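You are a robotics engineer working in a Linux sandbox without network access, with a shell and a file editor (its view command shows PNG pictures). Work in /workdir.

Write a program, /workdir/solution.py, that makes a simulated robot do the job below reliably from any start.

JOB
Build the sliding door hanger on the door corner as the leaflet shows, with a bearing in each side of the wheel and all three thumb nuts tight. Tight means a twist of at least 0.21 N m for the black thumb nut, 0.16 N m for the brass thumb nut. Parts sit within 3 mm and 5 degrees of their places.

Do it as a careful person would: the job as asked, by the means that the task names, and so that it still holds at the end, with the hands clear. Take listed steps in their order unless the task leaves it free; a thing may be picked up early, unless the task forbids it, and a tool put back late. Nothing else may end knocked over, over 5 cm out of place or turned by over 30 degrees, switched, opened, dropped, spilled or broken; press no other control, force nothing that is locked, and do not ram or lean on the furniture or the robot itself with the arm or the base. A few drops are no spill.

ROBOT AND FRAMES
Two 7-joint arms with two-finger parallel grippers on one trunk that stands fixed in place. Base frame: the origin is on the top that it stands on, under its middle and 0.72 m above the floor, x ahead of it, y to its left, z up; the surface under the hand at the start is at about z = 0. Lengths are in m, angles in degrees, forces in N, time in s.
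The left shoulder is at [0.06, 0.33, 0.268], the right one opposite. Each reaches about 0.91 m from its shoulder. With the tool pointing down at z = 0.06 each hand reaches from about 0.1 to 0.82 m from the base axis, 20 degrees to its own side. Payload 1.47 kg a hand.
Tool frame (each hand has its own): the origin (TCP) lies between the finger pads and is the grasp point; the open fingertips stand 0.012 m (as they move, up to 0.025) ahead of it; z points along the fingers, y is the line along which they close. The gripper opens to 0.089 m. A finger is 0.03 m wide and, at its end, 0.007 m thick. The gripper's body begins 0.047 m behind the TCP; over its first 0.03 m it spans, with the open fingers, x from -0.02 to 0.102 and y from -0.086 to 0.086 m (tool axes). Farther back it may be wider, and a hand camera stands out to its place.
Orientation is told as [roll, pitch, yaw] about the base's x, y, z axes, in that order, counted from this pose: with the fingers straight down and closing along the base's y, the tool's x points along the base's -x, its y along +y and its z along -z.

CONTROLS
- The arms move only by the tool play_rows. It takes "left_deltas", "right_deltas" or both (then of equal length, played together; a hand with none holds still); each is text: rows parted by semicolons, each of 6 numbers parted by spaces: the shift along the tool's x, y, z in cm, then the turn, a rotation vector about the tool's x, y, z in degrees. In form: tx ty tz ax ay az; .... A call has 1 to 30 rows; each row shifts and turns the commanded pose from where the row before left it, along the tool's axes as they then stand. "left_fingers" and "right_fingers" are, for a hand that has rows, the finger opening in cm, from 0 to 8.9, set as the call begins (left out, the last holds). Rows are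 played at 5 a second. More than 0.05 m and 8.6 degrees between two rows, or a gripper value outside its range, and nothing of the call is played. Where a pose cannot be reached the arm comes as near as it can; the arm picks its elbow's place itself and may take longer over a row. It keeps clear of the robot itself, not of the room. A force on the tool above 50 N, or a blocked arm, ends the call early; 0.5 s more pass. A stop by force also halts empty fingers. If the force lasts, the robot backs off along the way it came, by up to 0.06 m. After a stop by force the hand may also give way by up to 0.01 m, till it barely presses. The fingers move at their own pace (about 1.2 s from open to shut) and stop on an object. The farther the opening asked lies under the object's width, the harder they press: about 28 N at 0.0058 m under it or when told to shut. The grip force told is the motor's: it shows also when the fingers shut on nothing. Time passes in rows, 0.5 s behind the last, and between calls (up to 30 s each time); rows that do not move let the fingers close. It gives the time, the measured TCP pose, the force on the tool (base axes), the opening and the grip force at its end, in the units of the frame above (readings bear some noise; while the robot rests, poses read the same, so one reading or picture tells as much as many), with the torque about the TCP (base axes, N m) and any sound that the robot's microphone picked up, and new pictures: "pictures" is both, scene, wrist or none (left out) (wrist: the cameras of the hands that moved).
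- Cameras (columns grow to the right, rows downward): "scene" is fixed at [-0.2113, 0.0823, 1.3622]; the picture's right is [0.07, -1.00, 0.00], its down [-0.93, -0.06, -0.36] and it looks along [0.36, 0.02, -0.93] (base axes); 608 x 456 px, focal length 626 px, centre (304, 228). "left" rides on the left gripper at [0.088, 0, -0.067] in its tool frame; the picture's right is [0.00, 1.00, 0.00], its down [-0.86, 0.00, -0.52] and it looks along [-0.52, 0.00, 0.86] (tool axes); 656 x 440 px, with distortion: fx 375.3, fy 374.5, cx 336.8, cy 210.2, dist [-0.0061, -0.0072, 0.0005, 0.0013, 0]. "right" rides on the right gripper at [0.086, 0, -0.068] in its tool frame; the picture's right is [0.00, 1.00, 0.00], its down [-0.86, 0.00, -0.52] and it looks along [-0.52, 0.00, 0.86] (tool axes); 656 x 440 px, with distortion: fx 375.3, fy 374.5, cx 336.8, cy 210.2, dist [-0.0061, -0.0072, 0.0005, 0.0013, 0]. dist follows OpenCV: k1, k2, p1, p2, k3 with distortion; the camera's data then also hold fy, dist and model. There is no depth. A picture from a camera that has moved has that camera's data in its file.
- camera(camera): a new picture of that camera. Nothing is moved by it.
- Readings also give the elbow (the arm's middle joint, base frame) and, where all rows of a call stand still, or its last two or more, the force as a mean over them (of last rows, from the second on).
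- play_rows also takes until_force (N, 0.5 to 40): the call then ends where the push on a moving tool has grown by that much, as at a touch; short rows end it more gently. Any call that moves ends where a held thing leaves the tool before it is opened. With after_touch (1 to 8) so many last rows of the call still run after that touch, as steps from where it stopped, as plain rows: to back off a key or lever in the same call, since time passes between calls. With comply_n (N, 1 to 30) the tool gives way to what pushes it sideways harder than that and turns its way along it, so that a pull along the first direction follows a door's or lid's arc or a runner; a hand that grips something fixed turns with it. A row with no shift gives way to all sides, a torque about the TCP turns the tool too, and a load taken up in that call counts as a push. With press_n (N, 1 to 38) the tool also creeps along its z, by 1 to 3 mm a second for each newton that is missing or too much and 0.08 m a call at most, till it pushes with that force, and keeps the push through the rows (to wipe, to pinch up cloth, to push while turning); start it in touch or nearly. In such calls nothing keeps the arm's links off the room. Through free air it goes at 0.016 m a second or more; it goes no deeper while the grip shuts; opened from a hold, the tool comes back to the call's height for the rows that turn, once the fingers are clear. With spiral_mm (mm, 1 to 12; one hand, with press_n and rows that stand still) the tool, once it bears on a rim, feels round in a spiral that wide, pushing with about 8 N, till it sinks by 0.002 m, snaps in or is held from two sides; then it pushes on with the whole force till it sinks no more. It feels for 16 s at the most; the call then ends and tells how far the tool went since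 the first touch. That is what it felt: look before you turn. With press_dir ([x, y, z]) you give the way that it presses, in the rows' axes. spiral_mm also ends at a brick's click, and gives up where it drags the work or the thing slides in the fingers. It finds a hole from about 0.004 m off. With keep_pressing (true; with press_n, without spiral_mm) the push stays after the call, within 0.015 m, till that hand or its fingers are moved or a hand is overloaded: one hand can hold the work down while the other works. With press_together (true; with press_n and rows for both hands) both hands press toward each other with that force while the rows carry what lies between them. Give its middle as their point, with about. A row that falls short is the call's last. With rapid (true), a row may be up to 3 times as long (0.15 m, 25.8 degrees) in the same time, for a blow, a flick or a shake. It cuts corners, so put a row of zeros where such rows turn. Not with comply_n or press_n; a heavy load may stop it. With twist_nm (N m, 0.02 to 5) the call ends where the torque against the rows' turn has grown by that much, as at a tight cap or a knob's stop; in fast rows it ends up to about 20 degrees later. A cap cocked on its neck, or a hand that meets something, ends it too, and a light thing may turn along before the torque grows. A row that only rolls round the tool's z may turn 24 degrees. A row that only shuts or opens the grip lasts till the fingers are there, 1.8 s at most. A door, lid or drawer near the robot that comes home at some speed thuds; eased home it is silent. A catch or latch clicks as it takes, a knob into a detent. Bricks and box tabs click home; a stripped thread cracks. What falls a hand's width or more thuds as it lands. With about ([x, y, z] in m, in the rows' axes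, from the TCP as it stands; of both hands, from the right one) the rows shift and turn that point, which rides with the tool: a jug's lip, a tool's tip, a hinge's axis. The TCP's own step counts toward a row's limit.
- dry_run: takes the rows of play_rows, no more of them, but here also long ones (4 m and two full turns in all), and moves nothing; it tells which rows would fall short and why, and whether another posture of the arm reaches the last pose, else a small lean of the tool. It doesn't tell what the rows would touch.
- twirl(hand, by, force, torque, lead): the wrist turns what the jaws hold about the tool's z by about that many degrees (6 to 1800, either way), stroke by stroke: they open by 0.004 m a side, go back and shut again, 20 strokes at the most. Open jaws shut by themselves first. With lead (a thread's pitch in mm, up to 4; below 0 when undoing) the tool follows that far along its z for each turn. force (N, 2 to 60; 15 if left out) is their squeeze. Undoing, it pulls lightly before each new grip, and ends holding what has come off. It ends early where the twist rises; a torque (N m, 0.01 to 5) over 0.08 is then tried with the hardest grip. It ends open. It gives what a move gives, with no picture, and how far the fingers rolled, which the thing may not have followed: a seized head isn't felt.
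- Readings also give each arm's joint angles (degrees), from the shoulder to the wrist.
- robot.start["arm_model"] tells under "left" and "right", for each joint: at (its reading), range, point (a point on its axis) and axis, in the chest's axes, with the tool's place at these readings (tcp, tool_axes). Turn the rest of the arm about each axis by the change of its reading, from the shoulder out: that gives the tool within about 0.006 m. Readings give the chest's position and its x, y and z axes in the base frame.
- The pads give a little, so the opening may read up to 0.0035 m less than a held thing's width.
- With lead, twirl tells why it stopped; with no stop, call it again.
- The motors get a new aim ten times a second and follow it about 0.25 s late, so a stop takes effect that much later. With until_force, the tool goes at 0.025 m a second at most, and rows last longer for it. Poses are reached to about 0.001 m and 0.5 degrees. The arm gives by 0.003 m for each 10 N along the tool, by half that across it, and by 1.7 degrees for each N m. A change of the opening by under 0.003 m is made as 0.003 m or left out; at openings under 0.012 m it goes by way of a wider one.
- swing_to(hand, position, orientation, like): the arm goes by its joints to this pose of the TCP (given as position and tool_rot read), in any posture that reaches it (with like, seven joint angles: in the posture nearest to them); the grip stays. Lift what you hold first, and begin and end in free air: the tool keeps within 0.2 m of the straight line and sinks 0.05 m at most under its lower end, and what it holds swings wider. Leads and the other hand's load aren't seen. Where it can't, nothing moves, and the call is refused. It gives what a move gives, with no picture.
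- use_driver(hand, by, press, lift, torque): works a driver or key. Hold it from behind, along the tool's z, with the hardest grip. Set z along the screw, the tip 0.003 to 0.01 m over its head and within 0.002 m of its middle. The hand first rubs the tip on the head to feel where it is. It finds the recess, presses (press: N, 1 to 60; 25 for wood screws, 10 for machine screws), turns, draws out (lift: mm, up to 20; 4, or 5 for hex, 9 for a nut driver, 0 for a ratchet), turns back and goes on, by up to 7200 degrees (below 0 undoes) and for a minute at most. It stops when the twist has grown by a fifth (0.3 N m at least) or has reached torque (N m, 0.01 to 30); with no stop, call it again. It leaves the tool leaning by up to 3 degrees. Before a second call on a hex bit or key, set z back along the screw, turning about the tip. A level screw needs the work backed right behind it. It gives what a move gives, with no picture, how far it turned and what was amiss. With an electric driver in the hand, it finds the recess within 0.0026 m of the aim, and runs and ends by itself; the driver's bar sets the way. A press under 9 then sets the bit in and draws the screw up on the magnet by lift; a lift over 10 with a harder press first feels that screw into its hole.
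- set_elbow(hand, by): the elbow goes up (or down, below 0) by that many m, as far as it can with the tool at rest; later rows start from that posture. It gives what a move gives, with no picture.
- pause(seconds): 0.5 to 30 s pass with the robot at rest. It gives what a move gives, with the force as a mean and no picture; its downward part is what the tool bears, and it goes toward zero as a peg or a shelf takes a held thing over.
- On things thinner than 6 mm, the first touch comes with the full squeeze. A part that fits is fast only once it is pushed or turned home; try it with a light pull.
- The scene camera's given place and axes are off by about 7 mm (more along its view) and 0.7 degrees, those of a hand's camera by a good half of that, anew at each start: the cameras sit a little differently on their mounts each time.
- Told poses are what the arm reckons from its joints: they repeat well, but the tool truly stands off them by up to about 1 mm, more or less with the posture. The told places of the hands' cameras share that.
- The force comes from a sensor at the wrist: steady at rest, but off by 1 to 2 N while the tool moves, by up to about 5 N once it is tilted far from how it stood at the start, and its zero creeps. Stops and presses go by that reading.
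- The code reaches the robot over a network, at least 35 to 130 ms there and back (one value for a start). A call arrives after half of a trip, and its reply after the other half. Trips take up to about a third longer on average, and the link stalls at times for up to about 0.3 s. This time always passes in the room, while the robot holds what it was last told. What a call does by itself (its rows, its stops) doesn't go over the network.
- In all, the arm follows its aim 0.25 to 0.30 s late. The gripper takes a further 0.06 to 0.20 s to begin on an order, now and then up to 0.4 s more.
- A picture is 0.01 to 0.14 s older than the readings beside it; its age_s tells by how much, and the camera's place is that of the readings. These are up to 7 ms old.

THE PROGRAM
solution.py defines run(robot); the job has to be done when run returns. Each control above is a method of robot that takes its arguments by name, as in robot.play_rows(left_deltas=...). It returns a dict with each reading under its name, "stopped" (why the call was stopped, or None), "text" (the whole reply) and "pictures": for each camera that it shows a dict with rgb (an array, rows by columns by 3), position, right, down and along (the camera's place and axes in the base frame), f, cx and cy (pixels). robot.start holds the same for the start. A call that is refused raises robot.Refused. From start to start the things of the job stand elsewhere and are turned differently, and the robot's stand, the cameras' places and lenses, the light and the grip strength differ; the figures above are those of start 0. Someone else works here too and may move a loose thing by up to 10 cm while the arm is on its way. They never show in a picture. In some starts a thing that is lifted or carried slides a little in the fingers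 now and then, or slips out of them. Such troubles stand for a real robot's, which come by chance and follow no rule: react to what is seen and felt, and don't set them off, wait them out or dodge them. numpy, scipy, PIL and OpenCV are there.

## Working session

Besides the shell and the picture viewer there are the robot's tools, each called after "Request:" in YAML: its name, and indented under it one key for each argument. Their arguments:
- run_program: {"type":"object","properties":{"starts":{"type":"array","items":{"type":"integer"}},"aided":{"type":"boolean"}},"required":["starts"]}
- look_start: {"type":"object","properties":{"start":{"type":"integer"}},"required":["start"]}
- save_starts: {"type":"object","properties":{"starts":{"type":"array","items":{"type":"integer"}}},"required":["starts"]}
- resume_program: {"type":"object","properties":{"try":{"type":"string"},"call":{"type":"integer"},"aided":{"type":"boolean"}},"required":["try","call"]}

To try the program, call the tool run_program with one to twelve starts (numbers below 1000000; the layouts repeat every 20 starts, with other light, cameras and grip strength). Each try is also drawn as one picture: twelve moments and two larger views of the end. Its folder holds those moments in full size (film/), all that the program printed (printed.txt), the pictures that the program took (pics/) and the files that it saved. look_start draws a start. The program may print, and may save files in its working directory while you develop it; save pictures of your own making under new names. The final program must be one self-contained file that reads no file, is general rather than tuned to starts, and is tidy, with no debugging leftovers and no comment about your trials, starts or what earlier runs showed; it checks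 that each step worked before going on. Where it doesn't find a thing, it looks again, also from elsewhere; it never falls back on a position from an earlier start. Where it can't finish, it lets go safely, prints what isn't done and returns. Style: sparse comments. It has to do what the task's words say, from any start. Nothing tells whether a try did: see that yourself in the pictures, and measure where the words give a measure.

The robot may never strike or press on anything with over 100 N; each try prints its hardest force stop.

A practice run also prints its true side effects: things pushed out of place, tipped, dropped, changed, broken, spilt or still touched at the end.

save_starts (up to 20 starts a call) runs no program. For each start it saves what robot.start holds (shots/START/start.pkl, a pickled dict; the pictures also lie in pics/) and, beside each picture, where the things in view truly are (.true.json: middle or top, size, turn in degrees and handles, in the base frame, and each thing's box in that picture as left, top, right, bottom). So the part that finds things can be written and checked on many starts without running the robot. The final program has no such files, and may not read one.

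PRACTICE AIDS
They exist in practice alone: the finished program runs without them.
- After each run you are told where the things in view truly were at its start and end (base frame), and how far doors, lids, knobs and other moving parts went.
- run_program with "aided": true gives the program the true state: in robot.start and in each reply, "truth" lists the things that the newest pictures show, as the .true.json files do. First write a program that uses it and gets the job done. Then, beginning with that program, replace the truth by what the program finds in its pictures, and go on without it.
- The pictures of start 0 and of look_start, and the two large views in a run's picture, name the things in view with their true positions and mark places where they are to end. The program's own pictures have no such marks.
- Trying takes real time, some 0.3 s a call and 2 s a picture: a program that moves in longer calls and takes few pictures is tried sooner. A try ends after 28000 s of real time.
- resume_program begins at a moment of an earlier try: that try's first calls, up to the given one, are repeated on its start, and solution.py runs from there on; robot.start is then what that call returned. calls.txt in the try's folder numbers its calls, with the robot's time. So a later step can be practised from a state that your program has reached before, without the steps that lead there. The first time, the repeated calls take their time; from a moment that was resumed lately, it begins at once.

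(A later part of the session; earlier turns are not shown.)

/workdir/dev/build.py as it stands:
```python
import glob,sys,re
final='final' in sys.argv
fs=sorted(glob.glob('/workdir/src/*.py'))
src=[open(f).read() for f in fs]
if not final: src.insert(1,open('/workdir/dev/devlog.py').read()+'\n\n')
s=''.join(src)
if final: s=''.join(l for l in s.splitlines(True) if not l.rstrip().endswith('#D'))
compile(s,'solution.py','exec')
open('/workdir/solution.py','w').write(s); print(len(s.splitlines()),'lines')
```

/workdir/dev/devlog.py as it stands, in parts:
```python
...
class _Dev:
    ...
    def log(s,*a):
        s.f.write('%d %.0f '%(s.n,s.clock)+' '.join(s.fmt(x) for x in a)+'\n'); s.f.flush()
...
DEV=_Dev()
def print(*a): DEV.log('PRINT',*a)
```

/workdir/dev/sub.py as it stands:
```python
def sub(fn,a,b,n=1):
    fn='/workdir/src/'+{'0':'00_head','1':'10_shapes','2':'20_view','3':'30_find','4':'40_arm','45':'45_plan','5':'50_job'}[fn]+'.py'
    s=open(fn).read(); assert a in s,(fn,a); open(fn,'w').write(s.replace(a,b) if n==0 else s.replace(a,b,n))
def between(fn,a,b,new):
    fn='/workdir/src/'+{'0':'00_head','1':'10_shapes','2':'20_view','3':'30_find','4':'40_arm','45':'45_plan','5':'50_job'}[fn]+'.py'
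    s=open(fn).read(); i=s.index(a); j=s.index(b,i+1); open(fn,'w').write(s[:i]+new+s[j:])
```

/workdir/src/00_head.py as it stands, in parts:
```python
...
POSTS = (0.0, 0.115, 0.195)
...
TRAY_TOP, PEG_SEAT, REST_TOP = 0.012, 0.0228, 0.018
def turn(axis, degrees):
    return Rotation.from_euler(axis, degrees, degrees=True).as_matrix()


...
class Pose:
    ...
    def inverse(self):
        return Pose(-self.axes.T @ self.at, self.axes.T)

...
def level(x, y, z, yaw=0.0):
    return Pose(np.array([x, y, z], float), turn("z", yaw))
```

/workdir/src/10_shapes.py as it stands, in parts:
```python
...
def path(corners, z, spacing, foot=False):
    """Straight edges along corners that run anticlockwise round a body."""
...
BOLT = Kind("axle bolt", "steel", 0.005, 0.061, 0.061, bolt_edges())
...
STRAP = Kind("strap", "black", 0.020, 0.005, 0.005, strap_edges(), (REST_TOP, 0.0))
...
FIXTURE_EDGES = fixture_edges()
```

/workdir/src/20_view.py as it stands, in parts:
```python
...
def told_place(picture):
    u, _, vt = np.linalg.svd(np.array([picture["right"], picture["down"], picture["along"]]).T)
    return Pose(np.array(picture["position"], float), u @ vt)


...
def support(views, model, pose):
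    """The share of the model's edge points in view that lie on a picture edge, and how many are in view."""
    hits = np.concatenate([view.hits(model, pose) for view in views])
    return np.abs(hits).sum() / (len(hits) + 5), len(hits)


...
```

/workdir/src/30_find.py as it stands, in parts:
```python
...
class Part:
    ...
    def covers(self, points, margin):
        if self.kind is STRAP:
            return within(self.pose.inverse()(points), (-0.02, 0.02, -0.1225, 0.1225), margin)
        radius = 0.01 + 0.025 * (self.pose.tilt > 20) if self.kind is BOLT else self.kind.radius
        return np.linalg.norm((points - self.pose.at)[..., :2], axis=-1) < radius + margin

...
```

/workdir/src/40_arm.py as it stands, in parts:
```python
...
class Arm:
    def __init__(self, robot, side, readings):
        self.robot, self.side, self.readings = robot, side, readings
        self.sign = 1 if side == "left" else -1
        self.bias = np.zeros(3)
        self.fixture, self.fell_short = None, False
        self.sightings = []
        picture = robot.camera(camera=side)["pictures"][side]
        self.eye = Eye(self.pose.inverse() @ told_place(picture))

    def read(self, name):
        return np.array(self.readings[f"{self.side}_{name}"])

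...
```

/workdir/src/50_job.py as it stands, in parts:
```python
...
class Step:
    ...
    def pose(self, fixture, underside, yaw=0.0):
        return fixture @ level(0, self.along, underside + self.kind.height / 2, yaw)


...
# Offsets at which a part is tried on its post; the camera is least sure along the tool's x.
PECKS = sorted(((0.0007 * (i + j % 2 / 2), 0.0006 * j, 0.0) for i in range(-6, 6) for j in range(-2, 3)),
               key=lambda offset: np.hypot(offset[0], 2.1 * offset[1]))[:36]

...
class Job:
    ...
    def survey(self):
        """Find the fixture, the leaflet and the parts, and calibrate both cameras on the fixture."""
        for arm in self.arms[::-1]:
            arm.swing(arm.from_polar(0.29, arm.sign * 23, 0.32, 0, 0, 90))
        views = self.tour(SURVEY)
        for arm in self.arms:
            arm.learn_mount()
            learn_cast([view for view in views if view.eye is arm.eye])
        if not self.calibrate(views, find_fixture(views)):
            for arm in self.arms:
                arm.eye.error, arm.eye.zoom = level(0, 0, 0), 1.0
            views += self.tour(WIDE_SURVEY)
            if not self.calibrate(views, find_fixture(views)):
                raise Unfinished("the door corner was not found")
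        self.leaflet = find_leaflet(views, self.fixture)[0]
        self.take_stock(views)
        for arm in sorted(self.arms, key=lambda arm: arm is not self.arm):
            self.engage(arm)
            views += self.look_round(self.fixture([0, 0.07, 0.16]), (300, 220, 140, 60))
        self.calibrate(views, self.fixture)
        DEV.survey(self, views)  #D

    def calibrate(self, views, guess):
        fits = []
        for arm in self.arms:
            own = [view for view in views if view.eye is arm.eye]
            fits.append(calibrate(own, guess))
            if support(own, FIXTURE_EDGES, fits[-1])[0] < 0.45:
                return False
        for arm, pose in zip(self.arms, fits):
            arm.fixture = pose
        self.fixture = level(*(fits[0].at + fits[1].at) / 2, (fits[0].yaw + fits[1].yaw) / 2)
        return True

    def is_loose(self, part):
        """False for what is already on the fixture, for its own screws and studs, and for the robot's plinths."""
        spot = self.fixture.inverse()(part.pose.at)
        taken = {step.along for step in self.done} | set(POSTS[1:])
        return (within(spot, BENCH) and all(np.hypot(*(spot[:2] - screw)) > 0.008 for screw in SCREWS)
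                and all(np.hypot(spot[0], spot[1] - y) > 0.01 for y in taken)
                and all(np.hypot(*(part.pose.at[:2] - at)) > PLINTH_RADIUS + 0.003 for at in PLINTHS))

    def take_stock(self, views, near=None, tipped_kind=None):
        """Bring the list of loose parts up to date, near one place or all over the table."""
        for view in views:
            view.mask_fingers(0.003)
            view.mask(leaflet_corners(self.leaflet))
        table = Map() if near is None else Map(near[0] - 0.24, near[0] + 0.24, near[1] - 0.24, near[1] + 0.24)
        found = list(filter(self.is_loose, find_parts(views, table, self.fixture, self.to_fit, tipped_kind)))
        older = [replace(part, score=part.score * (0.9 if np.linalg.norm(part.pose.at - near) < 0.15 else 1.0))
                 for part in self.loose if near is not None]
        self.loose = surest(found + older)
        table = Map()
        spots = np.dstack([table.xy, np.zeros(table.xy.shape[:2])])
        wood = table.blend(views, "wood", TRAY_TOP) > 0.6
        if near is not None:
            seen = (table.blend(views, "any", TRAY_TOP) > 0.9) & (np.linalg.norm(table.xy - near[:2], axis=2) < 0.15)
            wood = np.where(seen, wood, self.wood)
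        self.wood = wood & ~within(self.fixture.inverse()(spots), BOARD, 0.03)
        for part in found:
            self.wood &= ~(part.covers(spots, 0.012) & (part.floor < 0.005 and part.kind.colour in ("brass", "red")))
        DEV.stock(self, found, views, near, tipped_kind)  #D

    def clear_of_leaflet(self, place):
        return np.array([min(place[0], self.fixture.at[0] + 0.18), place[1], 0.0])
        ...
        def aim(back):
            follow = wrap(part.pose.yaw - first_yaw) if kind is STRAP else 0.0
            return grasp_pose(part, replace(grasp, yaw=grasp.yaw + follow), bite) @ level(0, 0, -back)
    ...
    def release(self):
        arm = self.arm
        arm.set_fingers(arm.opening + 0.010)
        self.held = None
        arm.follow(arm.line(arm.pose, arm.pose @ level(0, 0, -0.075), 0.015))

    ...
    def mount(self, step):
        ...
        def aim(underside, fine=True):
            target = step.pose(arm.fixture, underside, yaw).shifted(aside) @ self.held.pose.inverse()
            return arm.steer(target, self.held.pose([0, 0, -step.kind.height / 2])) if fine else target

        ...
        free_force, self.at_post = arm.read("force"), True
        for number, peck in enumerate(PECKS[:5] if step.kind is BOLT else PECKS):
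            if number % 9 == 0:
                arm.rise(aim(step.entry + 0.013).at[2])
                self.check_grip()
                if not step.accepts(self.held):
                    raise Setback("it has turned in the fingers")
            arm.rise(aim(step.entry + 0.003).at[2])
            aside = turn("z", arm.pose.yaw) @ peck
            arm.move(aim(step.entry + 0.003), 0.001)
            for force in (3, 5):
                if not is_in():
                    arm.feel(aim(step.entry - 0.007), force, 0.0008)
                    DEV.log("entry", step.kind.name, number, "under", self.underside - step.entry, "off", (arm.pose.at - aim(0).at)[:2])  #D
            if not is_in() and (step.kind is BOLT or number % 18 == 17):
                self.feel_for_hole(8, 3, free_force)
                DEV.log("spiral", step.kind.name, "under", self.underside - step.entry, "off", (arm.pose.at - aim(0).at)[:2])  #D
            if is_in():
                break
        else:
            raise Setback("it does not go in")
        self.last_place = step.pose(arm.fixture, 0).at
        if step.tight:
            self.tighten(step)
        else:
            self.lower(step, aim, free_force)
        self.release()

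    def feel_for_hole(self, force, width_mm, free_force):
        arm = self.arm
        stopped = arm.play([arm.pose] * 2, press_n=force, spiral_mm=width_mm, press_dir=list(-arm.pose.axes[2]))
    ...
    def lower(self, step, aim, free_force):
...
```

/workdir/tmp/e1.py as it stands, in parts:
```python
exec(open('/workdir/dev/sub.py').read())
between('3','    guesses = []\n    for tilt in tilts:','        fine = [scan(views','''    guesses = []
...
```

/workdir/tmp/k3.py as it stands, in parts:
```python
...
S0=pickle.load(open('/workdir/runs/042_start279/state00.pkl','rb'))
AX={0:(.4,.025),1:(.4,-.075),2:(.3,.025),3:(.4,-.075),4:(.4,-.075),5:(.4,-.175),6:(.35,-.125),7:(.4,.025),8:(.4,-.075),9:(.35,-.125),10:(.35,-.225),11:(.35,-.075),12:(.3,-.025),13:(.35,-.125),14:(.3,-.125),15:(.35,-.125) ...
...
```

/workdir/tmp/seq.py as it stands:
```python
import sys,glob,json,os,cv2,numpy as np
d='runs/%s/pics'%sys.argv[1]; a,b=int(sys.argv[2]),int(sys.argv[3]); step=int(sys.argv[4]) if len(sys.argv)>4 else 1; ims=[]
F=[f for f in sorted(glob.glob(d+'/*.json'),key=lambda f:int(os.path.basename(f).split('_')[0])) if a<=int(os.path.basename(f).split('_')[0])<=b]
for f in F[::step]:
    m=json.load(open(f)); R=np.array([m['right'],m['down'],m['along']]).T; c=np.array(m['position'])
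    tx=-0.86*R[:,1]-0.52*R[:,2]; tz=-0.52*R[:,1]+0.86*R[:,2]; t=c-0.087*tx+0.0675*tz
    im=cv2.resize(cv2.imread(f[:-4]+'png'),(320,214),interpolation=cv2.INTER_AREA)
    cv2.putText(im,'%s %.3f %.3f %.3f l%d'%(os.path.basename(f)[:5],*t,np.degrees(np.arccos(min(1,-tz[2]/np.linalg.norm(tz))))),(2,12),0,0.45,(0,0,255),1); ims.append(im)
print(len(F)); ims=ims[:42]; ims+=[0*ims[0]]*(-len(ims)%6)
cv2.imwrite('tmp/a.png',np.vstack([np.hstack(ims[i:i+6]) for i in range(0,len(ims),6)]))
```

```bash
cd /workdir; cat > tmp/k8.py <<'EOF'
exec(open('/workdir/tmp/k3.py').read())
M=Pose(*S0['arms']['left']['mount'])
for s,L in ((327,(256,294,333,372,413,425,455,594,624,720,748,754,785,803,816,845,901,930,1001,1038)),(329,None)):
    F=sorted(glob.glob('/workdir/runs/043_start%d/pics/*left.json'%s),key=lambda f:int(os.path.basename(f).split('_')[0]))
    for f in F:
        n=int(os.path.basename(f).split('_')[0]); t=told_place(json.load(open(f)))@M.inverse(); d=t.at[:2]-AX[s%20]
        k=np.argmin([np.hypot(d[0],d[1]-y) for y in POSTS]); d=d-[0,POSTS[k]]
        if np.hypot(*d)<0.008 and (L is None and n<560 or L and n in L): print(s,n,'post',k,d*1e3,'z %.3f'%t.at[2],round(t.yaw))
EOF
python tmp/k8.py; python tmp/seq.py 043_start329 520 660 && echo ok
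```

```text
327 256 post 0 [-2.18 -2.23] z 0.112 -185
327 294 post 0 [-2.28 -1.93] z 0.109 -185
327 333 post 0 [-2.35 -2.19] z 0.109 -185
327 372 post 0 [ 1.25 -2.98] z 0.109 -185
327 413 post 0 [ 0.78 -1.75] z 0.158 -185
327 425 post 1 [-1.83 -1.96] z 0.110 -185
327 455 post 1 [-3.55 -2.26] z 0.109 -185
327 594 post 1 [-0.97 -2.18] z 0.109 -190
327 624 post 1 [-3.46 -2.53] z 0.108 -190
327 720 post 1 [-0.59 -2.41] z 0.112 -180
327 748 post 1 [ 2.11 -1.51] z 0.086 -180
327 754 post 1 [ 2.76 -0.79] z 0.160 -180
327 785 post 2 [-1.41 -2.07] z 0.115 -184
327 803 post 2 [-0.91 -2.23] z 0.160 -184
327 816 post 1 [-2.64 -2.72] z 0.116 -180
327 845 post 1 [-2.89 -2.73] z 0.116 -180
327 901 post 2 [-1.31 -2.25] z 0.115 -180
327 930 post 2 [-3.08 -1.99] z 0.113 -180
327 1001 post 0 [ 1.41 -1.78] z 0.117 -180
327 1038 post 0 [-2.41 -2.14] z 0.116 -180
329 250 post 0 [ 1.95 -1.56] z 0.110 -190
329 290 post 0 [-0.99 -1.35] z 0.110 -190
329 305 post 0 [-0.19 -0.21] z 0.157 -190
329 317 post 1 [ 1.54 -0.65] z 0.110 -180
329 356 post 1 [-0.69 -1.46] z 0.109 -180
329 397 post 1 [-1.55  1.2 ] z 0.158 -180
329 410 post 2 [ 0.58 -1.58] z 0.112 -180
329 449 post 2 [-1.41 -1.04] z 0.109 -180
329 489 post 2 [-1.27  0.98] z 0.158 -180
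16
ok
```

View /workdir/tmp/a.png

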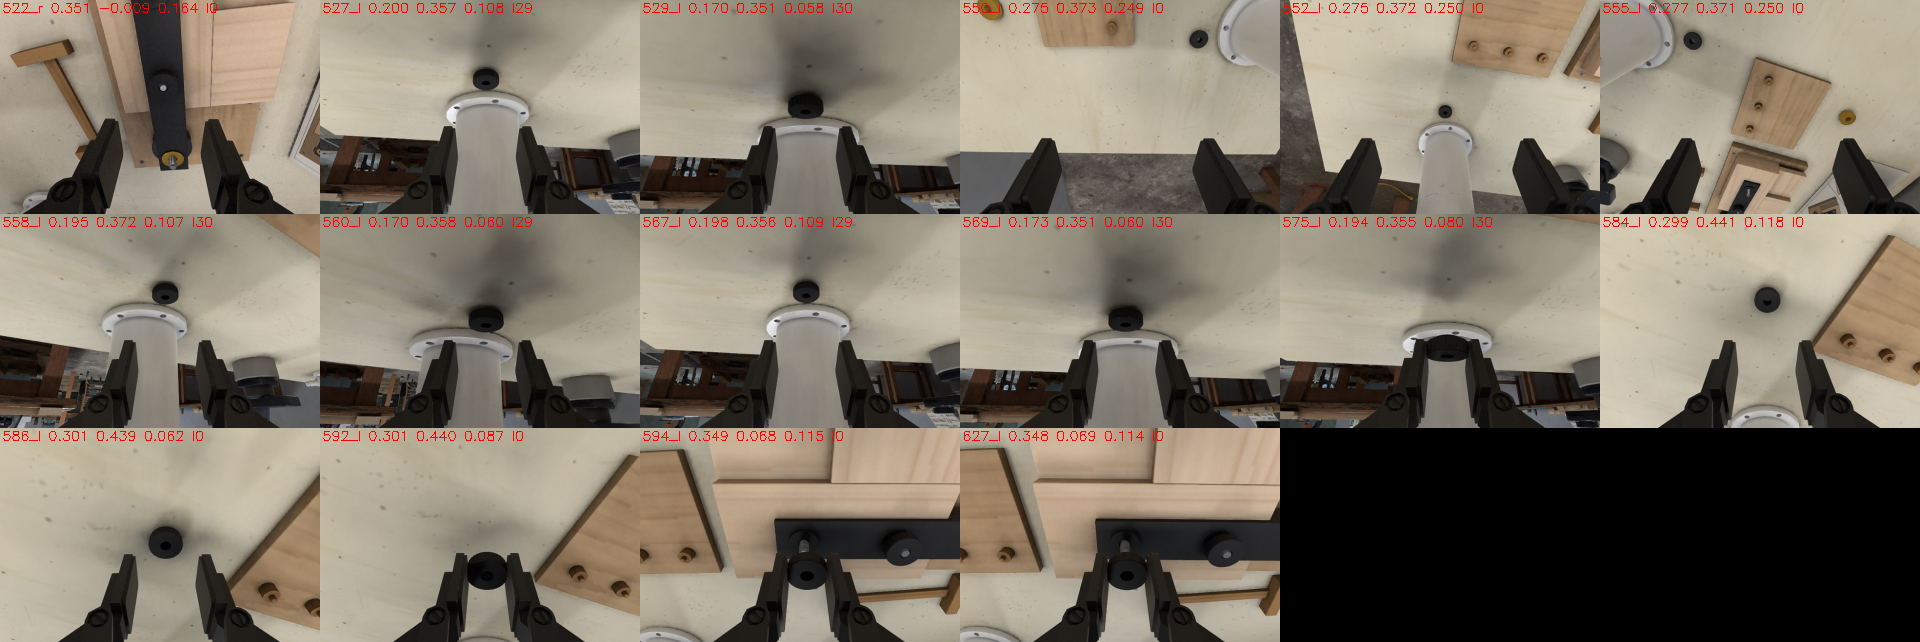

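```bash
cd /workdir; for r in 042_start289 042_start309; do grep -A14 -E "grasp black thumb nut \[0.15" runs/$r/log.txt | grep -v " dry " | head -13 | cut -c1-190; done; sed -n '500,545p' runs/043_start329/calls.txt | awk '{printf "%s:%s:%s ",$1,$2,substr($4,1,4)}'
```

```text
305 544 grasp black thumb nut [0.1532 0.3490 0.0067] left 190 -30 0.0000 0.0420 cost 132.1 [0, 0]
306 548  cmd l play_rows {'left_deltas': 14, 'left_fingers': 4.2} [0.2015 0.3571 0.1087] [-0.1, -30.0, -170.0] F [0.3, -0.9, -1.5] o 0.0423 0.0000 j [-20, -29, 10, 164, 4, 75, -4]  
307 548 confirm black thumb nut v307 score 0.80 moved [1.1, -0.2, -0.1] tilt 0.0 
308 549  cmd l play_rows {'left_deltas': 3} [0.1774 0.3537 0.0624] [-0.1, -30.0, -170.0] F [0.3, -0.6, -1.3] o 0.0423 0.1000 j [-20, -26, 10, 171, 4, 64, -4]  
309 549 confirm black thumb nut v309 score 0.74 moved [0.3, 0.1, -0.0] tilt 0.0 
310 551  cmd l play_rows {'left_deltas': 6} [0.1682 0.3514 0.0464] [-0.1, -30.0, -170.0] F [0.4, -0.6, -1.6] o 0.0423 0.1000 j [-19, -24, 10, 174, 4, 60, -4]  
311 557  cmd l play_rows {'left_deltas': 23, 'until_force': 4} [0.1580 0.3495 0.0282] [-0.1, -30.0, -170.0] F [0.3, -0.9, -0.5] o 0.0423 0.1000 j [-19, -21, 10, 176, 4, 54, -4] STOP stopped 
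312 558  cmd l play_rows {'left_deltas': 2} [0.1583 0.3495 0.0294] [-0.1, -29.9, -170.0] F [0.6, -0.7, -1.1] o 0.0423 0.1000 j [-19, -21, 10, 176, 4, 55, -4]  
313 560  cmd l play_rows {'left_deltas': 2, 'left_fingers': 2.0} [0.1583 0.3495 0.0294] [-0.1, -29.9, -170.0] F [0.4, -1.0, -1.0] o 0.0281 26.5 j [-19, -21, 10, 176, 4, 55, -4]  
314 562  cmd l play_rows {'left_deltas': 11} [0.1954 0.3566 0.0803] [-0.1, -30.0, -170.0] F [0.2, -0.9, -2.0] o 0.0281 26.8 j [-19, -25, 10, 167, 3, 68, -4]  
315 562 held black thumb nut v315 score 0.67 moved [-0.3, 0.0, -0.0] tilt 0.0 
316 564  cmd l play_rows {'left_deltas': 4} [0.2202 0.3612 0.1349] [-0.1, -29.9, -170.0] F [0.6, -0.8, -1.8] o 0.0281 27.4 j [-19, -28, 9, 158, 3, 79, -4]  
318 567  cmd l play_rows {'left_deltas': 10} [0.3033 0.4416 0.0401] [0.3, -30.0, -159.9] F [0.3, -0.9, -1.7] o 0.0281 27.3 j [-26, 7, 3, 143, -2, 60, -2]  
369 803 grasp black thumb nut [0.1524 0.3493 0.0066] left 190 -30 0.0000 0.0420 cost 137.0 [0, 0]
370 806  cmd l play_rows {'left_deltas': 12, 'left_fingers': 4.2} [0.2008 0.3579 0.1079] [0.2, -29.9, -170.2] F [-0.2, 0.0, -0.5] o 0.0417 0.1000 j [-19, -29, 9, 164, 3, 74, -4]  
371 806 confirm black thumb nut v371 score 0.69 moved [1.0, 0.6, -0.1] tilt 0.0 
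372 807  cmd l play_rows {'left_deltas': 3} [0.1764 0.3542 0.0622] [-0.4, -30.2, -169.9] F [-0.3, 0.2, -0.2] o 0.0417 0.1000 j [-19, -25, 10, 171, 4, 64, -4]  
373 807 confirm black thumb nut v373 score 0.67 moved [-0.3, -0.2, 0.0] tilt 0.0 
374 809  cmd l play_rows {'left_deltas': 6} [0.1669 0.3519 0.0457] [0.3, -29.8, -170.2] F [-0.2, -0.2, -0.5] o 0.0417 0.1000 j [-18, -24, 9, 174, 4, 60, -4]  
375 814  cmd l play_rows {'left_deltas': 22, 'until_force': 4} [0.1568 0.3499 0.0286] [0.2, -29.8, -169.6] F [0.0, -0.1, 0.6] o 0.0417 0.0000 j [-18, -21, 9, 177, 4, 54, -4] STOP stopped in 
376 816  cmd l play_rows {'left_deltas': 2} [0.1566 0.3499 0.0291] [0.3, -29.8, -169.6] F [-0.3, 0.0, -0.1] o 0.0417 0.2000 j [-18, -22, 9, 177, 4, 54, -4]  
377 817  cmd l play_rows {'left_deltas': 2, 'left_fingers': 2.0} [0.1567 0.3498 0.0295] [0.3, -29.8, -169.7] F [-0.6, 0.6, 2.0] o 0.0280 21.2 j [-18, -22, 9, 177, 4, 55, -4]  
378 820  cmd l play_rows {'left_deltas': 11} [0.1962 0.3569 0.0804] [0.3, -29.8, -169.6] F [-0.4, -0.1, -1.0] o 0.0280 20.6 j [-19, -25, 9, 167, 3, 68, -4]  
379 820 held black thumb nut v379 score 0.57 moved [-0.5, -0.0, -0.0] tilt 0.3 
380 821  cmd l play_rows {'left_deltas': 4} [0.2204 0.3613 0.1348] [0.2, -29.8, -169.6] F [0.0, 0.1, -1.1] o 0.0280 21.1 j [-19, -28, 8, 158, 3, 79, -4]  
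382 824  cmd l play_rows {'left_deltas': 10} [0.3033 0.4416 0.0407] [-0.3, -29.9, -160.1] F [-0.1, -0.1, -0.7] o 0.0280 21.4 j [-25, 7, 2, 143, -2, 59, -1]  
500:1032.8:play 501:1032.9:came 502:1034.8:play 503:1035.1:came 504:1036.4:dry_ 505:1041.8:play 506:1041.9:came 507:1043.2:play 508:1043.4:came 509:1044.8:play 510:1046.5:play 511:1049.3:play 512:1050.6:swin 513:1051.3:dry_ 514:1054.6:play 515:1054.7:came 516:1056.1:play 517:1056.2:came 518:1058.2:play 519:1062.9:play 520:1064.0:play 521:1066.2:play 522:1069.1:play 523:1069.3:came 524:1070.8:play 525:1071.5:dry_ 526:1074.4:play 527:1078.4:play 528:1079.9:play 529:1082.0:play 530:1083.6:dry_ 531:1086.1:play 532:1086.2:came 533:1087.6:play 534:1087.7:came 535:1089.7:play 536:1092.4:play 537:1094.5:play 538:1096.8:play 539:1097.0:came 540:1101.1:play 541:1101.3:came 542:1104.4:play 543:1106.2:play 544:1107.8:play 545:1109.1:play 
```

```bash
cd /workdir; cp -r src src_bak_043; grep -n "def covers" -B8 -A12 src/30_find.py; python - <<'EOF'
exec(open('/workdir/dev/sub.py').read())
between('5',"    def calibrate(self, views, guess):","    def is_loose(self, part):",'''    def calibrate(self, views, guess):
        """Fit each camera to the fixture; tells whether they agree on its place and one of them sees it well."""
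        supports = []
        for arm in self.arms:
            own = [view for view in views if view.eye is arm.eye]
            arm.fixture = calibrate(own, guess)
            supports.append(support(own, FIXTURE_EDGES, arm.fixture)[0])
        right, left = (arm.fixture for arm in self.arms)
        self.fixture = level(*(right.at + left.at) / 2, (right.yaw + left.yaw) / 2)
        return max(supports) > 0.45 and np.linalg.norm(right.at - left.at) < 0.008

''')
sub('5',"arm.eye.error, arm.eye.zoom = level(0, 0, 0), 1.0","arm.fixture, arm.eye.error, arm.eye.zoom = None, level(0, 0, 0), 1.0")
sub('5','''part.kind.colour in ("brass", "red")))
''','''part.kind.colour in ("brass", "red")))
            if part.kind is STRAP and abs(part.floor - REST_TOP) < 0.004:
                self.wood |= part.covers(spots, -0.012)  # the strap hides the bar of its rest
''')
sub('5',"for i in range(-6, 6) for j in range(-2, 3)),","for i in range(-6, 6) for j in range(-3, 4)),")
sub('5',"np.hypot(offset[0], 2.1 * offset[1]))[:36]","np.hypot(offset[0], 1.8 * offset[1]))[:54]")
sub('5','''aside = turn("z", arm.pose.yaw) @ peck''','''aside = arm.last_miss + turn("z", arm.pose.yaw) @ peck''')
sub('5','''            self.lower(step, aim, free_force)
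        self.release()
''','''            self.lower(step, aim, free_force)
        if number > 0 and step.kind not in (BOLT, STRAP):
            arm.last_miss = np.clip((arm.last_miss + found) / 2, -0.0015, 0.0015)
        self.release()
''')
sub('5','''        self.last_place = step.pose(arm.fixture, 0).at
''','''        self.last_place = step.pose(arm.fixture, 0).at
        found = aside + (arm.pose.at - aim(step.entry).at) * [1, 1, 0]
''')
sub('4','''        self.bias = np.zeros(3)
''','''        self.bias = np.zeros(3)
        self.last_miss = np.zeros(3)  # how far beside its aim this hand has lately found the posts
''')
EOF
diff src_bak_043/50_job.py src/50_job.py
```

```text
69-        top = max(top for top in tops if top < max(0.0, low) + (0.002 if self.pose.tilt < 8 else 0.004))
70-        return top if low < top + 0.0015 else low
71-
72-    def turned_over(self):
73-        """The pose in which a nut's head shows the same outline, with the collar on the other side."""
74-        offset = (self.kind.height - self.kind.rim) * (self.pose.tilt > 8)
75-        return self.pose @ Pose(UP * offset, turn("x", 180))
76-
77:    def covers(self, points, margin):
78-        if self.kind is STRAP:
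79-            return within(self.pose.inverse()(points), (-0.02, 0.02, -0.1225, 0.1225), margin)
80-        radius = 0.01 + 0.025 * (self.pose.tilt > 20) if self.kind is BOLT else self.kind.radius
81-        return np.linalg.norm((points - self.pose.at)[..., :2], axis=-1) < radius + margin
82-
83-    def rules_out(self, other):
84-        """Whether the other claims the same place; a clearly seen part may lie on or under the strap."""
85-        stacked = (self.kind is STRAP) != (other.kind is STRAP) and other.score > CLEAR
86-        return self.covers(other.pose.at, 0.004) and not stacked
87-
88-
89-def facing(view, pose):
52,53c52,53
< PECKS = sorted(((0.0007 * (i + j % 2 / 2), 0.0006 * j, 0.0) for i in range(-6, 6) for j in range(-2, 3)),
<                key=lambda offset: np.hypot(offset[0], 2.1 * offset[1]))[:36]
---
> PECKS = sorted(((0.0007 * (i + j % 2 / 2), 0.0006 * j, 0.0) for i in range(-6, 6) for j in range(-3, 4)),
>                key=lambda offset: np.hypot(offset[0], 1.8 * offset[1]))[:54]
142c142
<                 arm.eye.error, arm.eye.zoom = level(0, 0, 0), 1.0
---
>                 arm.fixture, arm.eye.error, arm.eye.zoom = None, level(0, 0, 0), 1.0
155c155,156
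<         fits = []
---
>         """Fit each camera to the fixture; tells whether they agree on its place and one of them sees it well."""
>         supports = []
158,164c159,163
<             fits.append(calibrate(own, guess))
<             if support(own, FIXTURE_EDGES, fits[-1])[0] < 0.45:
<                 return False
<         for arm, pose in zip(self.arms, fits):
<             arm.fixture = pose
<         self.fixture = level(*(fits[0].at + fits[1].at) / 2, (fits[0].yaw + fits[1].yaw) / 2)
<         return True
---
>             arm.fixture = calibrate(own, guess)
>             supports.append(support(own, FIXTURE_EDGES, arm.fixture)[0])
>         right, left = (arm.fixture for arm in self.arms)
>         self.fixture = level(*(right.at + left.at) / 2, (right.yaw + left.yaw) / 2)
>         return max(supports) > 0.45 and np.linalg.norm(right.at - left.at) < 0.008
192a192,193
>             if part.kind is STRAP and abs(part.floor - REST_TOP) < 0.004:
>                 self.wood |= part.covers(spots, -0.012)  # the strap hides the bar of its rest
474c475
<             aside = turn("z", arm.pose.yaw) @ peck
---
>             aside = arm.last_miss + turn("z", arm.pose.yaw) @ peck
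487a489
>         found = aside + (arm.pose.at - aim(step.entry).at) * [1, 1, 0]
491a494,495
>         if number > 0 and step.kind not in (BOLT, STRAP):
>             arm.last_miss = np.clip((arm.last_miss + found) / 2, -0.0015, 0.0015)
```

```bash
cd /workdir; python - <<'EOF'
exec(open('/workdir/dev/sub.py').read())
sub('5',"return max(supports) > 0.45 and np","return min(supports) > 0.33 and max(supports) > 0.45 and np")
sub('5','''tells whether they agree on its place and one of them sees it well."""''','''tells whether both see it, and in the same place."""''')
sub('5','''        if number > 0 and step.kind not in (BOLT, STRAP):
''','''        DEV.log("found", step.kind.name, number, found, "last", arm.last_miss)  #D
        if number > 0 and step.kind not in (BOLT, STRAP):
''')
import numpy as np
P=sorted(((0.7 * (i + j % 2 / 2), 0.6 * j) for i in range(-6, 6) for j in range(-3, 4)),key=lambda o: np.hypot(o[0], 1.8 * o[1]))[:54]
print(np.round(P,1).tolist())
EOF
python dev/build.py
```

```text
[[0.0, 0.0], [-0.7, 0.0], [0.7, 0.0], [-0.4, -0.6], [-0.4, 0.6], [0.4, -0.6], [0.4, 0.6], [-1.4, 0.0], [1.4, 0.0], [-1.0, -0.6], [-1.0, 0.6], [1.0, -0.6], [1.0, 0.6], [-1.8, -0.6], [-1.8, 0.6], [1.8, -0.6], [1.8, 0.6], [-2.1, 0.0], [2.1, 0.0], [0.0, -1.2], [0.0, 1.2], [-0.7, -1.2], [-0.7, 1.2], [0.7, -1.2], [0.7, 1.2], [-1.4, -1.2], [-1.4, 1.2], [1.4, -1.2], [1.4, 1.2], [-2.4, -0.6], [-2.4, 0.6], [2.4, -0.6], [2.4, 0.6], [-2.8, 0.0], [2.8, 0.0], [-2.1, -1.2], [-2.1, 1.2], [2.1, -1.2], [2.1, 1.2], [-0.4, -1.8], [-0.4, 1.8], [0.4, -1.8], [0.4, 1.8], [-3.2, -0.6], [-3.2, 0.6], [3.2, -0.6], [3.2, 0.6], [-1.0, -1.8], [-1.0, 1.8], [1.0, -1.8], [1.0, 1.8], [-3.5, 0.0], [3.5, 0.0], [-2.8, -1.2]]
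1857 lines
```

Request:
run_program:
  starts: [327,329]

```text
start 327: the program ran to its end; ended at 1559 s after 841 calls; force stops 0; side effects: none; picture: runs/045_start327/film.png
truly, at the start (base frame, m): axle bolt middle [0.168, -0.209, 0.03], turned -109.0 degrees; ball bearing middle [0.522, -0.106, 0.004], turned 12.0 degrees; ball bearing middle [0.173, 0.102, 0.004], turned 77.0 degrees; grooved wheel middle [0.414, -0.13, 0.011], turned -163.0 degrees; steel spacer middle [0.246, 0.005, 0.005], turned -55.0 degrees; hanger strap middle [0.251, 0.165, 0.021], turned -83.0 degrees; black washer middle [0.375, 0.494, 0.024], turned -91.0 degrees; black washer middle [0.375, 0.434, 0.024], turned -91.0 degrees; brass washer middle [0.374, 0.374, 0.024], turned -91.0 degrees; black thumb nut middle [0.556, 0.334, 0.006], turned 149.0 degrees; black thumb nut middle [0.507, 0.603, 0.006], turned 2.0 degrees; brass thumb nut middle [0.235, 0.393, 0.006], turned -16.0 degrees; washer board middle [0.415, 0.434, 0.014], turned -91.0 degrees; strap rest middle [0.251, 0.164, 0.009], turned -83.0 degrees; leaflet middle [0.711, 0.171, 0.133], turned -93.0 degrees
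truly, at the end (base frame, m): axle bolt middle [0.4, 0.025, 0.044], turned -150.0 degrees; grooved wheel middle [0.4, 0.025, 0.031], turned 166.0 degrees; hanger strap middle [0.4, 0.122, 0.056], turned -90.0 degrees; black washer middle [0.375, 0.494, 0.024], turned -91.0 degrees; black washer middle [0.375, 0.434, 0.024], turned -91.0 degrees; brass washer middle [0.4, 0.021, 0.071], turned -117.0 degrees; black thumb nut middle [0.556, 0.334, 0.006], turned 149.0 degrees; black thumb nut middle [0.507, 0.603, 0.006], turned 2.0 degrees; brass thumb nut middle [0.235, 0.393, 0.006], turned -16.0 degrees; washer board middle [0.415, 0.434, 0.014], turned -91.0 degrees; louver slat middle [0.43, -0.835, 0.031], turned -90.0 degrees; louver slat middle [0.43, -0.875, 0.031], turned -90.0 degrees; tape measure middle [0.73, 0.6, 0.033], turned -101.0 degrees; slat stand middle [0.43, -0.895, 0.012], turned 0.0 degrees; louver slat middle [0.43, -0.915, 0.031], turned -90.0 degrees

start 329: the program ran to its end; ended at 1484 s after 576 calls; force stops 0; side effects: none; picture: runs/045_start329/film.png
truly, at the start (base frame, m): ball bearing middle [0.508, -0.11, 0.004], turned 70.0 degrees; ball bearing middle [0.366, -0.274, 0.004], turned -5.0 degrees; grooved wheel middle [0.316, -0.393, 0.011], turned -106.0 degrees; steel spacer middle [0.49, -0.277, 0.005], turned -30.0 degrees; hanger strap middle [0.213, -0.064, 0.021], turned -83.0 degrees; black washer middle [0.298, 0.331, 0.024], turned -88.0 degrees; black washer middle [0.3, 0.271, 0.024], turned -88.0 degrees; brass washer middle [0.302, 0.211, 0.024], turned -88.0 degrees; black thumb nut middle [0.166, 0.143, 0.006], turned -172.0 degrees; black thumb nut middle [0.154,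 0.349, 0.006], turned -23.0 degrees; brass thumb nut middle [0.486, 0.307, 0.006], turned 75.0 degrees; leaflet middle [0.651, 0.002, 0.133], turned -91.0 degrees; washer board middle [0.34, 0.272, 0.014], turned -88.0 degrees; strap rest middle [0.213, -0.064, 0.009], turned -83.0 degrees
truly, at the end (base frame, m): axle bolt middle [0.35, -0.125, 0.044], turned 146.0 degrees; ball bearing middle [0.35, -0.125, 0.038], turned -82.0 degrees; grooved wheel middle [0.35, -0.125, 0.031], turned -94.0 degrees; hanger strap middle [0.35, -0.027, 0.056], turned -90.0 degrees; black washer middle [0.35, -0.01, 0.059], turned -87.0 degrees; black washer middle [0.351, 0.07, 0.059], turned -74.0 degrees; brass washer middle [0.35, -0.125, 0.06], turned -75.0 degrees; black thumb nut middle [0.35, -0.01, 0.067], turned 100.0 degrees; black thumb nut middle [0.35, 0.07, 0.067], turned -53.0 degrees; brass thumb nut middle [0.35, -0.125, 0.067], turned 71.0 degrees; washer board middle [0.34, 0.272, 0.014], turned -88.0 degrees; spring clamp middle [0.702, -0.488, 0.012], turned -83.0 degrees
```

```bash
cd /workdir; grep -E "SETBACK|Stopped|survey|found|spiral|DONE" runs/045_start327/log.txt | cut -c1-170 | head -50; echo; grep -E "SETBACK|Stopped|survey| found |spiral" runs/045_start329/log.txt | cut -c1-170
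```

```text
69 115 survey right fixture [0.4002 0.0241 0.0000] -0.13 eye [0.0004 0.0013 0.0085] zoom 0.0019 bias [-0.0001 -0.0005 0.0000] support 0.6604
69 115 survey left fixture [0.3992 0.0225 0.0000] -0.29 eye [-0.0007 -0.0014 -0.0051] zoom -0.0140 bias [0.0003 0.0006 0.0000] support 0.4705
69 115 DONE 0 None real 161
101 188  cmd r play_rows {'right_deltas': 2, 'press_n': 8, 'spiral_mm': 3, 'press_dir': 1} [0.4019 0.0278 0.0989] [-0.3, -0.2, -167.0] F [-0.5, -1.0, 7.9] o 0.0020 0.1000
103 190 spiral axle bolt under 0.0048 off [0.0001 0.0029]
107 212  cmd r play_rows {'right_deltas': 2, 'press_n': 8, 'spiral_mm': 3, 'press_dir': 1} [0.4032 0.0210 0.0986] [-0.6, -0.3, -166.6] F [-1.5, 0.5, 8.4] o 0.0020 0.1000 
109 214 spiral axle bolt under 0.0049 off [0.0012 -0.0042]
113 236  cmd r play_rows {'right_deltas': 2, 'press_n': 8, 'spiral_mm': 3, 'press_dir': 1} [0.4002 0.0214 0.0989] [-0.3, 0.1, -167.0] F [1.2, 0.4, 7.4] o 0.0016 0.2000 j 
116 239 spiral axle bolt under 0.0050 off [-0.0002 -0.0036]
120 262  cmd r play_rows {'right_deltas': 2, 'press_n': 8, 'spiral_mm': 3, 'press_dir': 1} [0.3997 0.0287 0.0990] [-0.3, -0.2, -166.5] F [-0.6, -0.9, 8.5] o 0.0020 0.1000
124 266 spiral axle bolt under 0.0060 off [-0.0015 0.0042]
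127 271 SETBACK axle bolt stopped in row 2 (right hand): the held thing left the tool; the commanded pose is now the measured one
129 272 DONE 1 axle bolt real 349
145 304 found bearing 0 [0.0001 0.0004 0.0000] last [0.0000 0.0000 0.0000]
148 307 DONE 2 bearing real 399
165 339 found wheel 0 [-0.0007 0.0011 0.0000] last [0.0000 0.0000 0.0000]
168 343 DONE 3 wheel real 446
186 373 found bearing 0 [0.0002 0.0002 0.0000] last [0.0000 0.0000 0.0000]
189 376 DONE 4 bearing real 495
200 392 SETBACK spacer stopped in row 6 (right hand): the held thing left the tool; the commanded pose is now the measured one
296 572 found spacer 0 [0.0007 -0.0005 0.0000] last [0.0000 0.0000 0.0000]
299 576 DONE 5 spacer real 764
386 731  cmd l play_rows {'left_deltas': 2, 'press_n': 8, 'spiral_mm': 3, 'press_dir': 1} [0.4012 0.1146 0.0987] [0.0, 0.1, 90.6] F [0.7, 0.6, 3.8] o 0.0400 27.4 j [13, 0
388 733 spiral strap under -0.0006 off [-0.0001 -0.0023]
463 874  cmd l play_rows {'left_deltas': 2, 'press_n': 8, 'spiral_mm': 3, 'press_dir': 1} [0.4045 0.1158 0.0977] [0.2, 0.1, 90.8] F [0.0, 1.7, 4.4] o 0.0400 27.8 j [13, 0
464 875 spiral strap under -0.0022 off [0.0021 -0.0007]
514 976  cmd l play_rows {'left_deltas': 2, 'press_n': 9, 'spiral_mm': 1.5, 'press_dir': 1} [0.4001 0.1226 0.0766] [0.2, 0.0, 89.6] F [-1.7, 4.4, 6.1] o 0.0400 27.4 j [13
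517 979 found strap 46 [-0.0006 0.0045 0.0000] last [0.0000 0.0000 0.0000]
520 982 DONE 6 strap real 1562
659 1221  cmd l play_rows {'left_deltas': 2, 'press_n': 8, 'spiral_mm': 3, 'press_dir': 1} [0.4023 0.0233 0.0938] [-0.2, 0.2, 174.6] F [-1.1, -0.9, 8.6] o 0.0291 20.7 j [
661 1223 spiral brass washer under -0.0031 off [-0.0006 0.0018]
665 1228  cmd l play_rows {'left_deltas': 2, 'press_n': 9, 'spiral_mm': 1.5, 'press_dir': 1} [0.4001 0.0249 0.0862] [-0.2, 0.3, 174.6] F [-0.4, 0.0, 0.4] o 0.0216 0.2000 
665 1228 SETBACK brass washer stopped in row 2 (left hand): the held thing left the tool; the commanded pose is now the measured one
670 1255  cmd l play_rows {'left_deltas': 2, 'press_n': 7, 'spiral_mm': 3, 'press_dir': 1} [0.4006 0.0238 0.0970] [-0.3, 0.3, 179.4] F [-1.6, 1.8, 8.4] o 0.0140 0.4000 j 
681 1271 SETBACK brass washer it is not seen at its place
840 1540 PRINT Stopped: no brass washer was found. Not fitted: brass washer, black washer, black washer, black thumb nut, black thumb nut, brass thumb nut.

68 122 survey right fixture [0.3511 -0.1251 0.0000] 0.05 eye [0.0024 0.0064 0.0057] zoom -0.0016 bias [0.0004 -0.0000 0.0000] support 0.6895
68 122 survey left fixture [0.3500 -0.1262 0.0000] -0.05 eye [-0.0009 0.0011 -0.0088] zoom 0.0065 bias [-0.0002 0.0002 0.0000] support 0.5736
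99 186 found axle bolt 0 [-0.0001 0.0001 0.0000] last [0.0000 0.0000 0.0000]
107 196 SETBACK bearing it is not where it was seen
130 243 found bearing 0 [-0.0007 -0.0009 0.0000] last [0.0000 0.0000 0.0000]
150 282 found wheel 0 [-0.0001 -0.0004 0.0000] last [0.0000 0.0000 0.0000]
170 323 found bearing 0 [-0.0009 0.0004 0.0000] last [0.0000 0.0000 0.0000]
191 358 found spacer 0 [-0.0000 0.0010 0.0000] last [0.0000 0.0000 0.0000]
210 392 found strap 0 [-0.0002 -0.0003 0.0000] last [0.0000 0.0000 0.0000]
291 537 found brass washer 15 [-0.0017 0.0010 0.0000] last [0.0000 0.0000 0.0000]
379 683  cmd l play_rows {'left_deltas': 2, 'press_n': 8, 'spiral_mm': 3, 'press_dir': 1} [0.3486 -0.0090 0.0915] [0.0, 0.3, 179.8] F [0.1, -0.2, 1.0] o 0.0260 27.1 j [11
379 683 spiral black washer under -0.0049 off [-0.0042 0.0012]
383 703  cmd l play_rows {'left_deltas': 2, 'press_n': 9, 'spiral_mm': 1.5, 'press_dir': 1} [0.3483 -0.0089 0.0830] [0.0, 0.5, 178.5] F [0.1, -0.3, 0.6] o 0.0260 26.8 j [
383 703 found black washer 17 [-0.0029 0.0017 0.0000] last [-0.0009 0.0005 0.0000]
410 748 found black washer 2 [-0.0023 0.0014 0.0000] last [-0.0015 0.0011 0.0000]
419 759 SETBACK black thumb nut the left hand fell short of its aim
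427 770 SETBACK black thumb nut no hand could grip it where it lay
460 989 found black thumb nut 2 [-0.0010 0.0004 0.0000] last [0.0000 0.0000 0.0000]
470 1002 SETBACK black thumb nut no hand could grip it where it lay
475 1006 SETBACK black thumb nut no hand could grip it where it lay
480 1010 SETBACK black thumb nut no hand could grip it where it lay
492 1031 SETBACK black thumb nut the left hand fell short of its aim
500 1041 SETBACK black thumb nut no hand could grip it where it lay
546 1272 found black thumb nut 2 [-0.0026 0.0018 0.0000] last [-0.0015 0.0012 0.0000]
572 1473 found brass thumb nut 0 [-0.0011 0.0015 0.0000] last [-0.0015 0.0015 0.0000]
```

```bash
cd /workdir && ls && diff -r src src_bak_043; wc -l final_043.py solution.py
```

```text
data
dev
final_043.py
pics
runs
shots
solution.py
src
src_bak_021
src_bak_027
src_bak_030
src_bak_035
src_bak_039
src_bak_042
src_bak_043
start0
tmp
diff -r src/40_arm.py src_bak_043/40_arm.py
17d16
<         self.last_miss = np.zeros(3)  # how far beside its aim this hand has lately found the posts
diff -r src/50_job.py src_bak_043/50_job.py
52,53c52,53
< PECKS = sorted(((0.0007 * (i + j % 2 / 2), 0.0006 * j, 0.0) for i in range(-6, 6) for j in range(-3, 4)),
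<                key=lambda offset: np.hypot(offset[0], 1.8 * offset[1]))[:54]
---
> PECKS = sorted(((0.0007 * (i + j % 2 / 2), 0.0006 * j, 0.0) for i in range(-6, 6) for j in range(-2, 3)),
>                key=lambda offset: np.hypot(offset[0], 2.1 * offset[1]))[:36]
142c142
<                 arm.fixture, arm.eye.error, arm.eye.zoom = None, level(0, 0, 0), 1.0
---
>                 arm.eye.error, arm.eye.zoom = level(0, 0, 0), 1.0
155,156c155
<         """Fit each camera to the fixture; tells whether both see it, and in the same place."""
<         supports = []
---
>         fits = []
159,163c158,164
<             arm.fixture = calibrate(own, guess)
<             supports.append(support(own, FIXTURE_EDGES, arm.fixture)[0])
<         right, left = (arm.fixture for arm in self.arms)
<         self.fixture = level(*(right.at + left.at) / 2, (right.yaw + left.yaw) / 2)
<         return min(supports) > 0.33 and max(supports) > 0.45 and np.linalg.norm(right.at - left.at) < 0.008
---
>             fits.append(calibrate(own, guess))
>             if support(own, FIXTURE_EDGES, fits[-1])[0] < 0.45:
>                 return False
>         for arm, pose in zip(self.arms, fits):
>             arm.fixture = pose
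>         self.fixture = level(*(fits[0].at + fits[1].at) / 2, (fits[0].yaw + fits[1].yaw) / 2)
>         return True
192,193d192
<             if part.kind is STRAP and abs(part.floor - REST_TOP) < 0.004:
<                 self.wood |= part.covers(spots, -0.012)  # the strap hides the bar of its rest
475c474
<             aside = arm.last_miss + turn("z", arm.pose.yaw) @ peck
---
>             aside = turn("z", arm.pose.yaw) @ peck
489d487
<         found = aside + (arm.pose.at - aim(step.entry).at) * [1, 1, 0]
494,496d491
<         DEV.log("found", step.kind.name, number, found, "last", arm.last_miss)  #D
<         if number > 0 and step.kind not in (BOLT, STRAP):
<             arm.last_miss = np.clip((arm.last_miss + found) / 2, -0.0015, 0.0015)
  1775 final_043.py
  1857 solution.py
  3632 total
```

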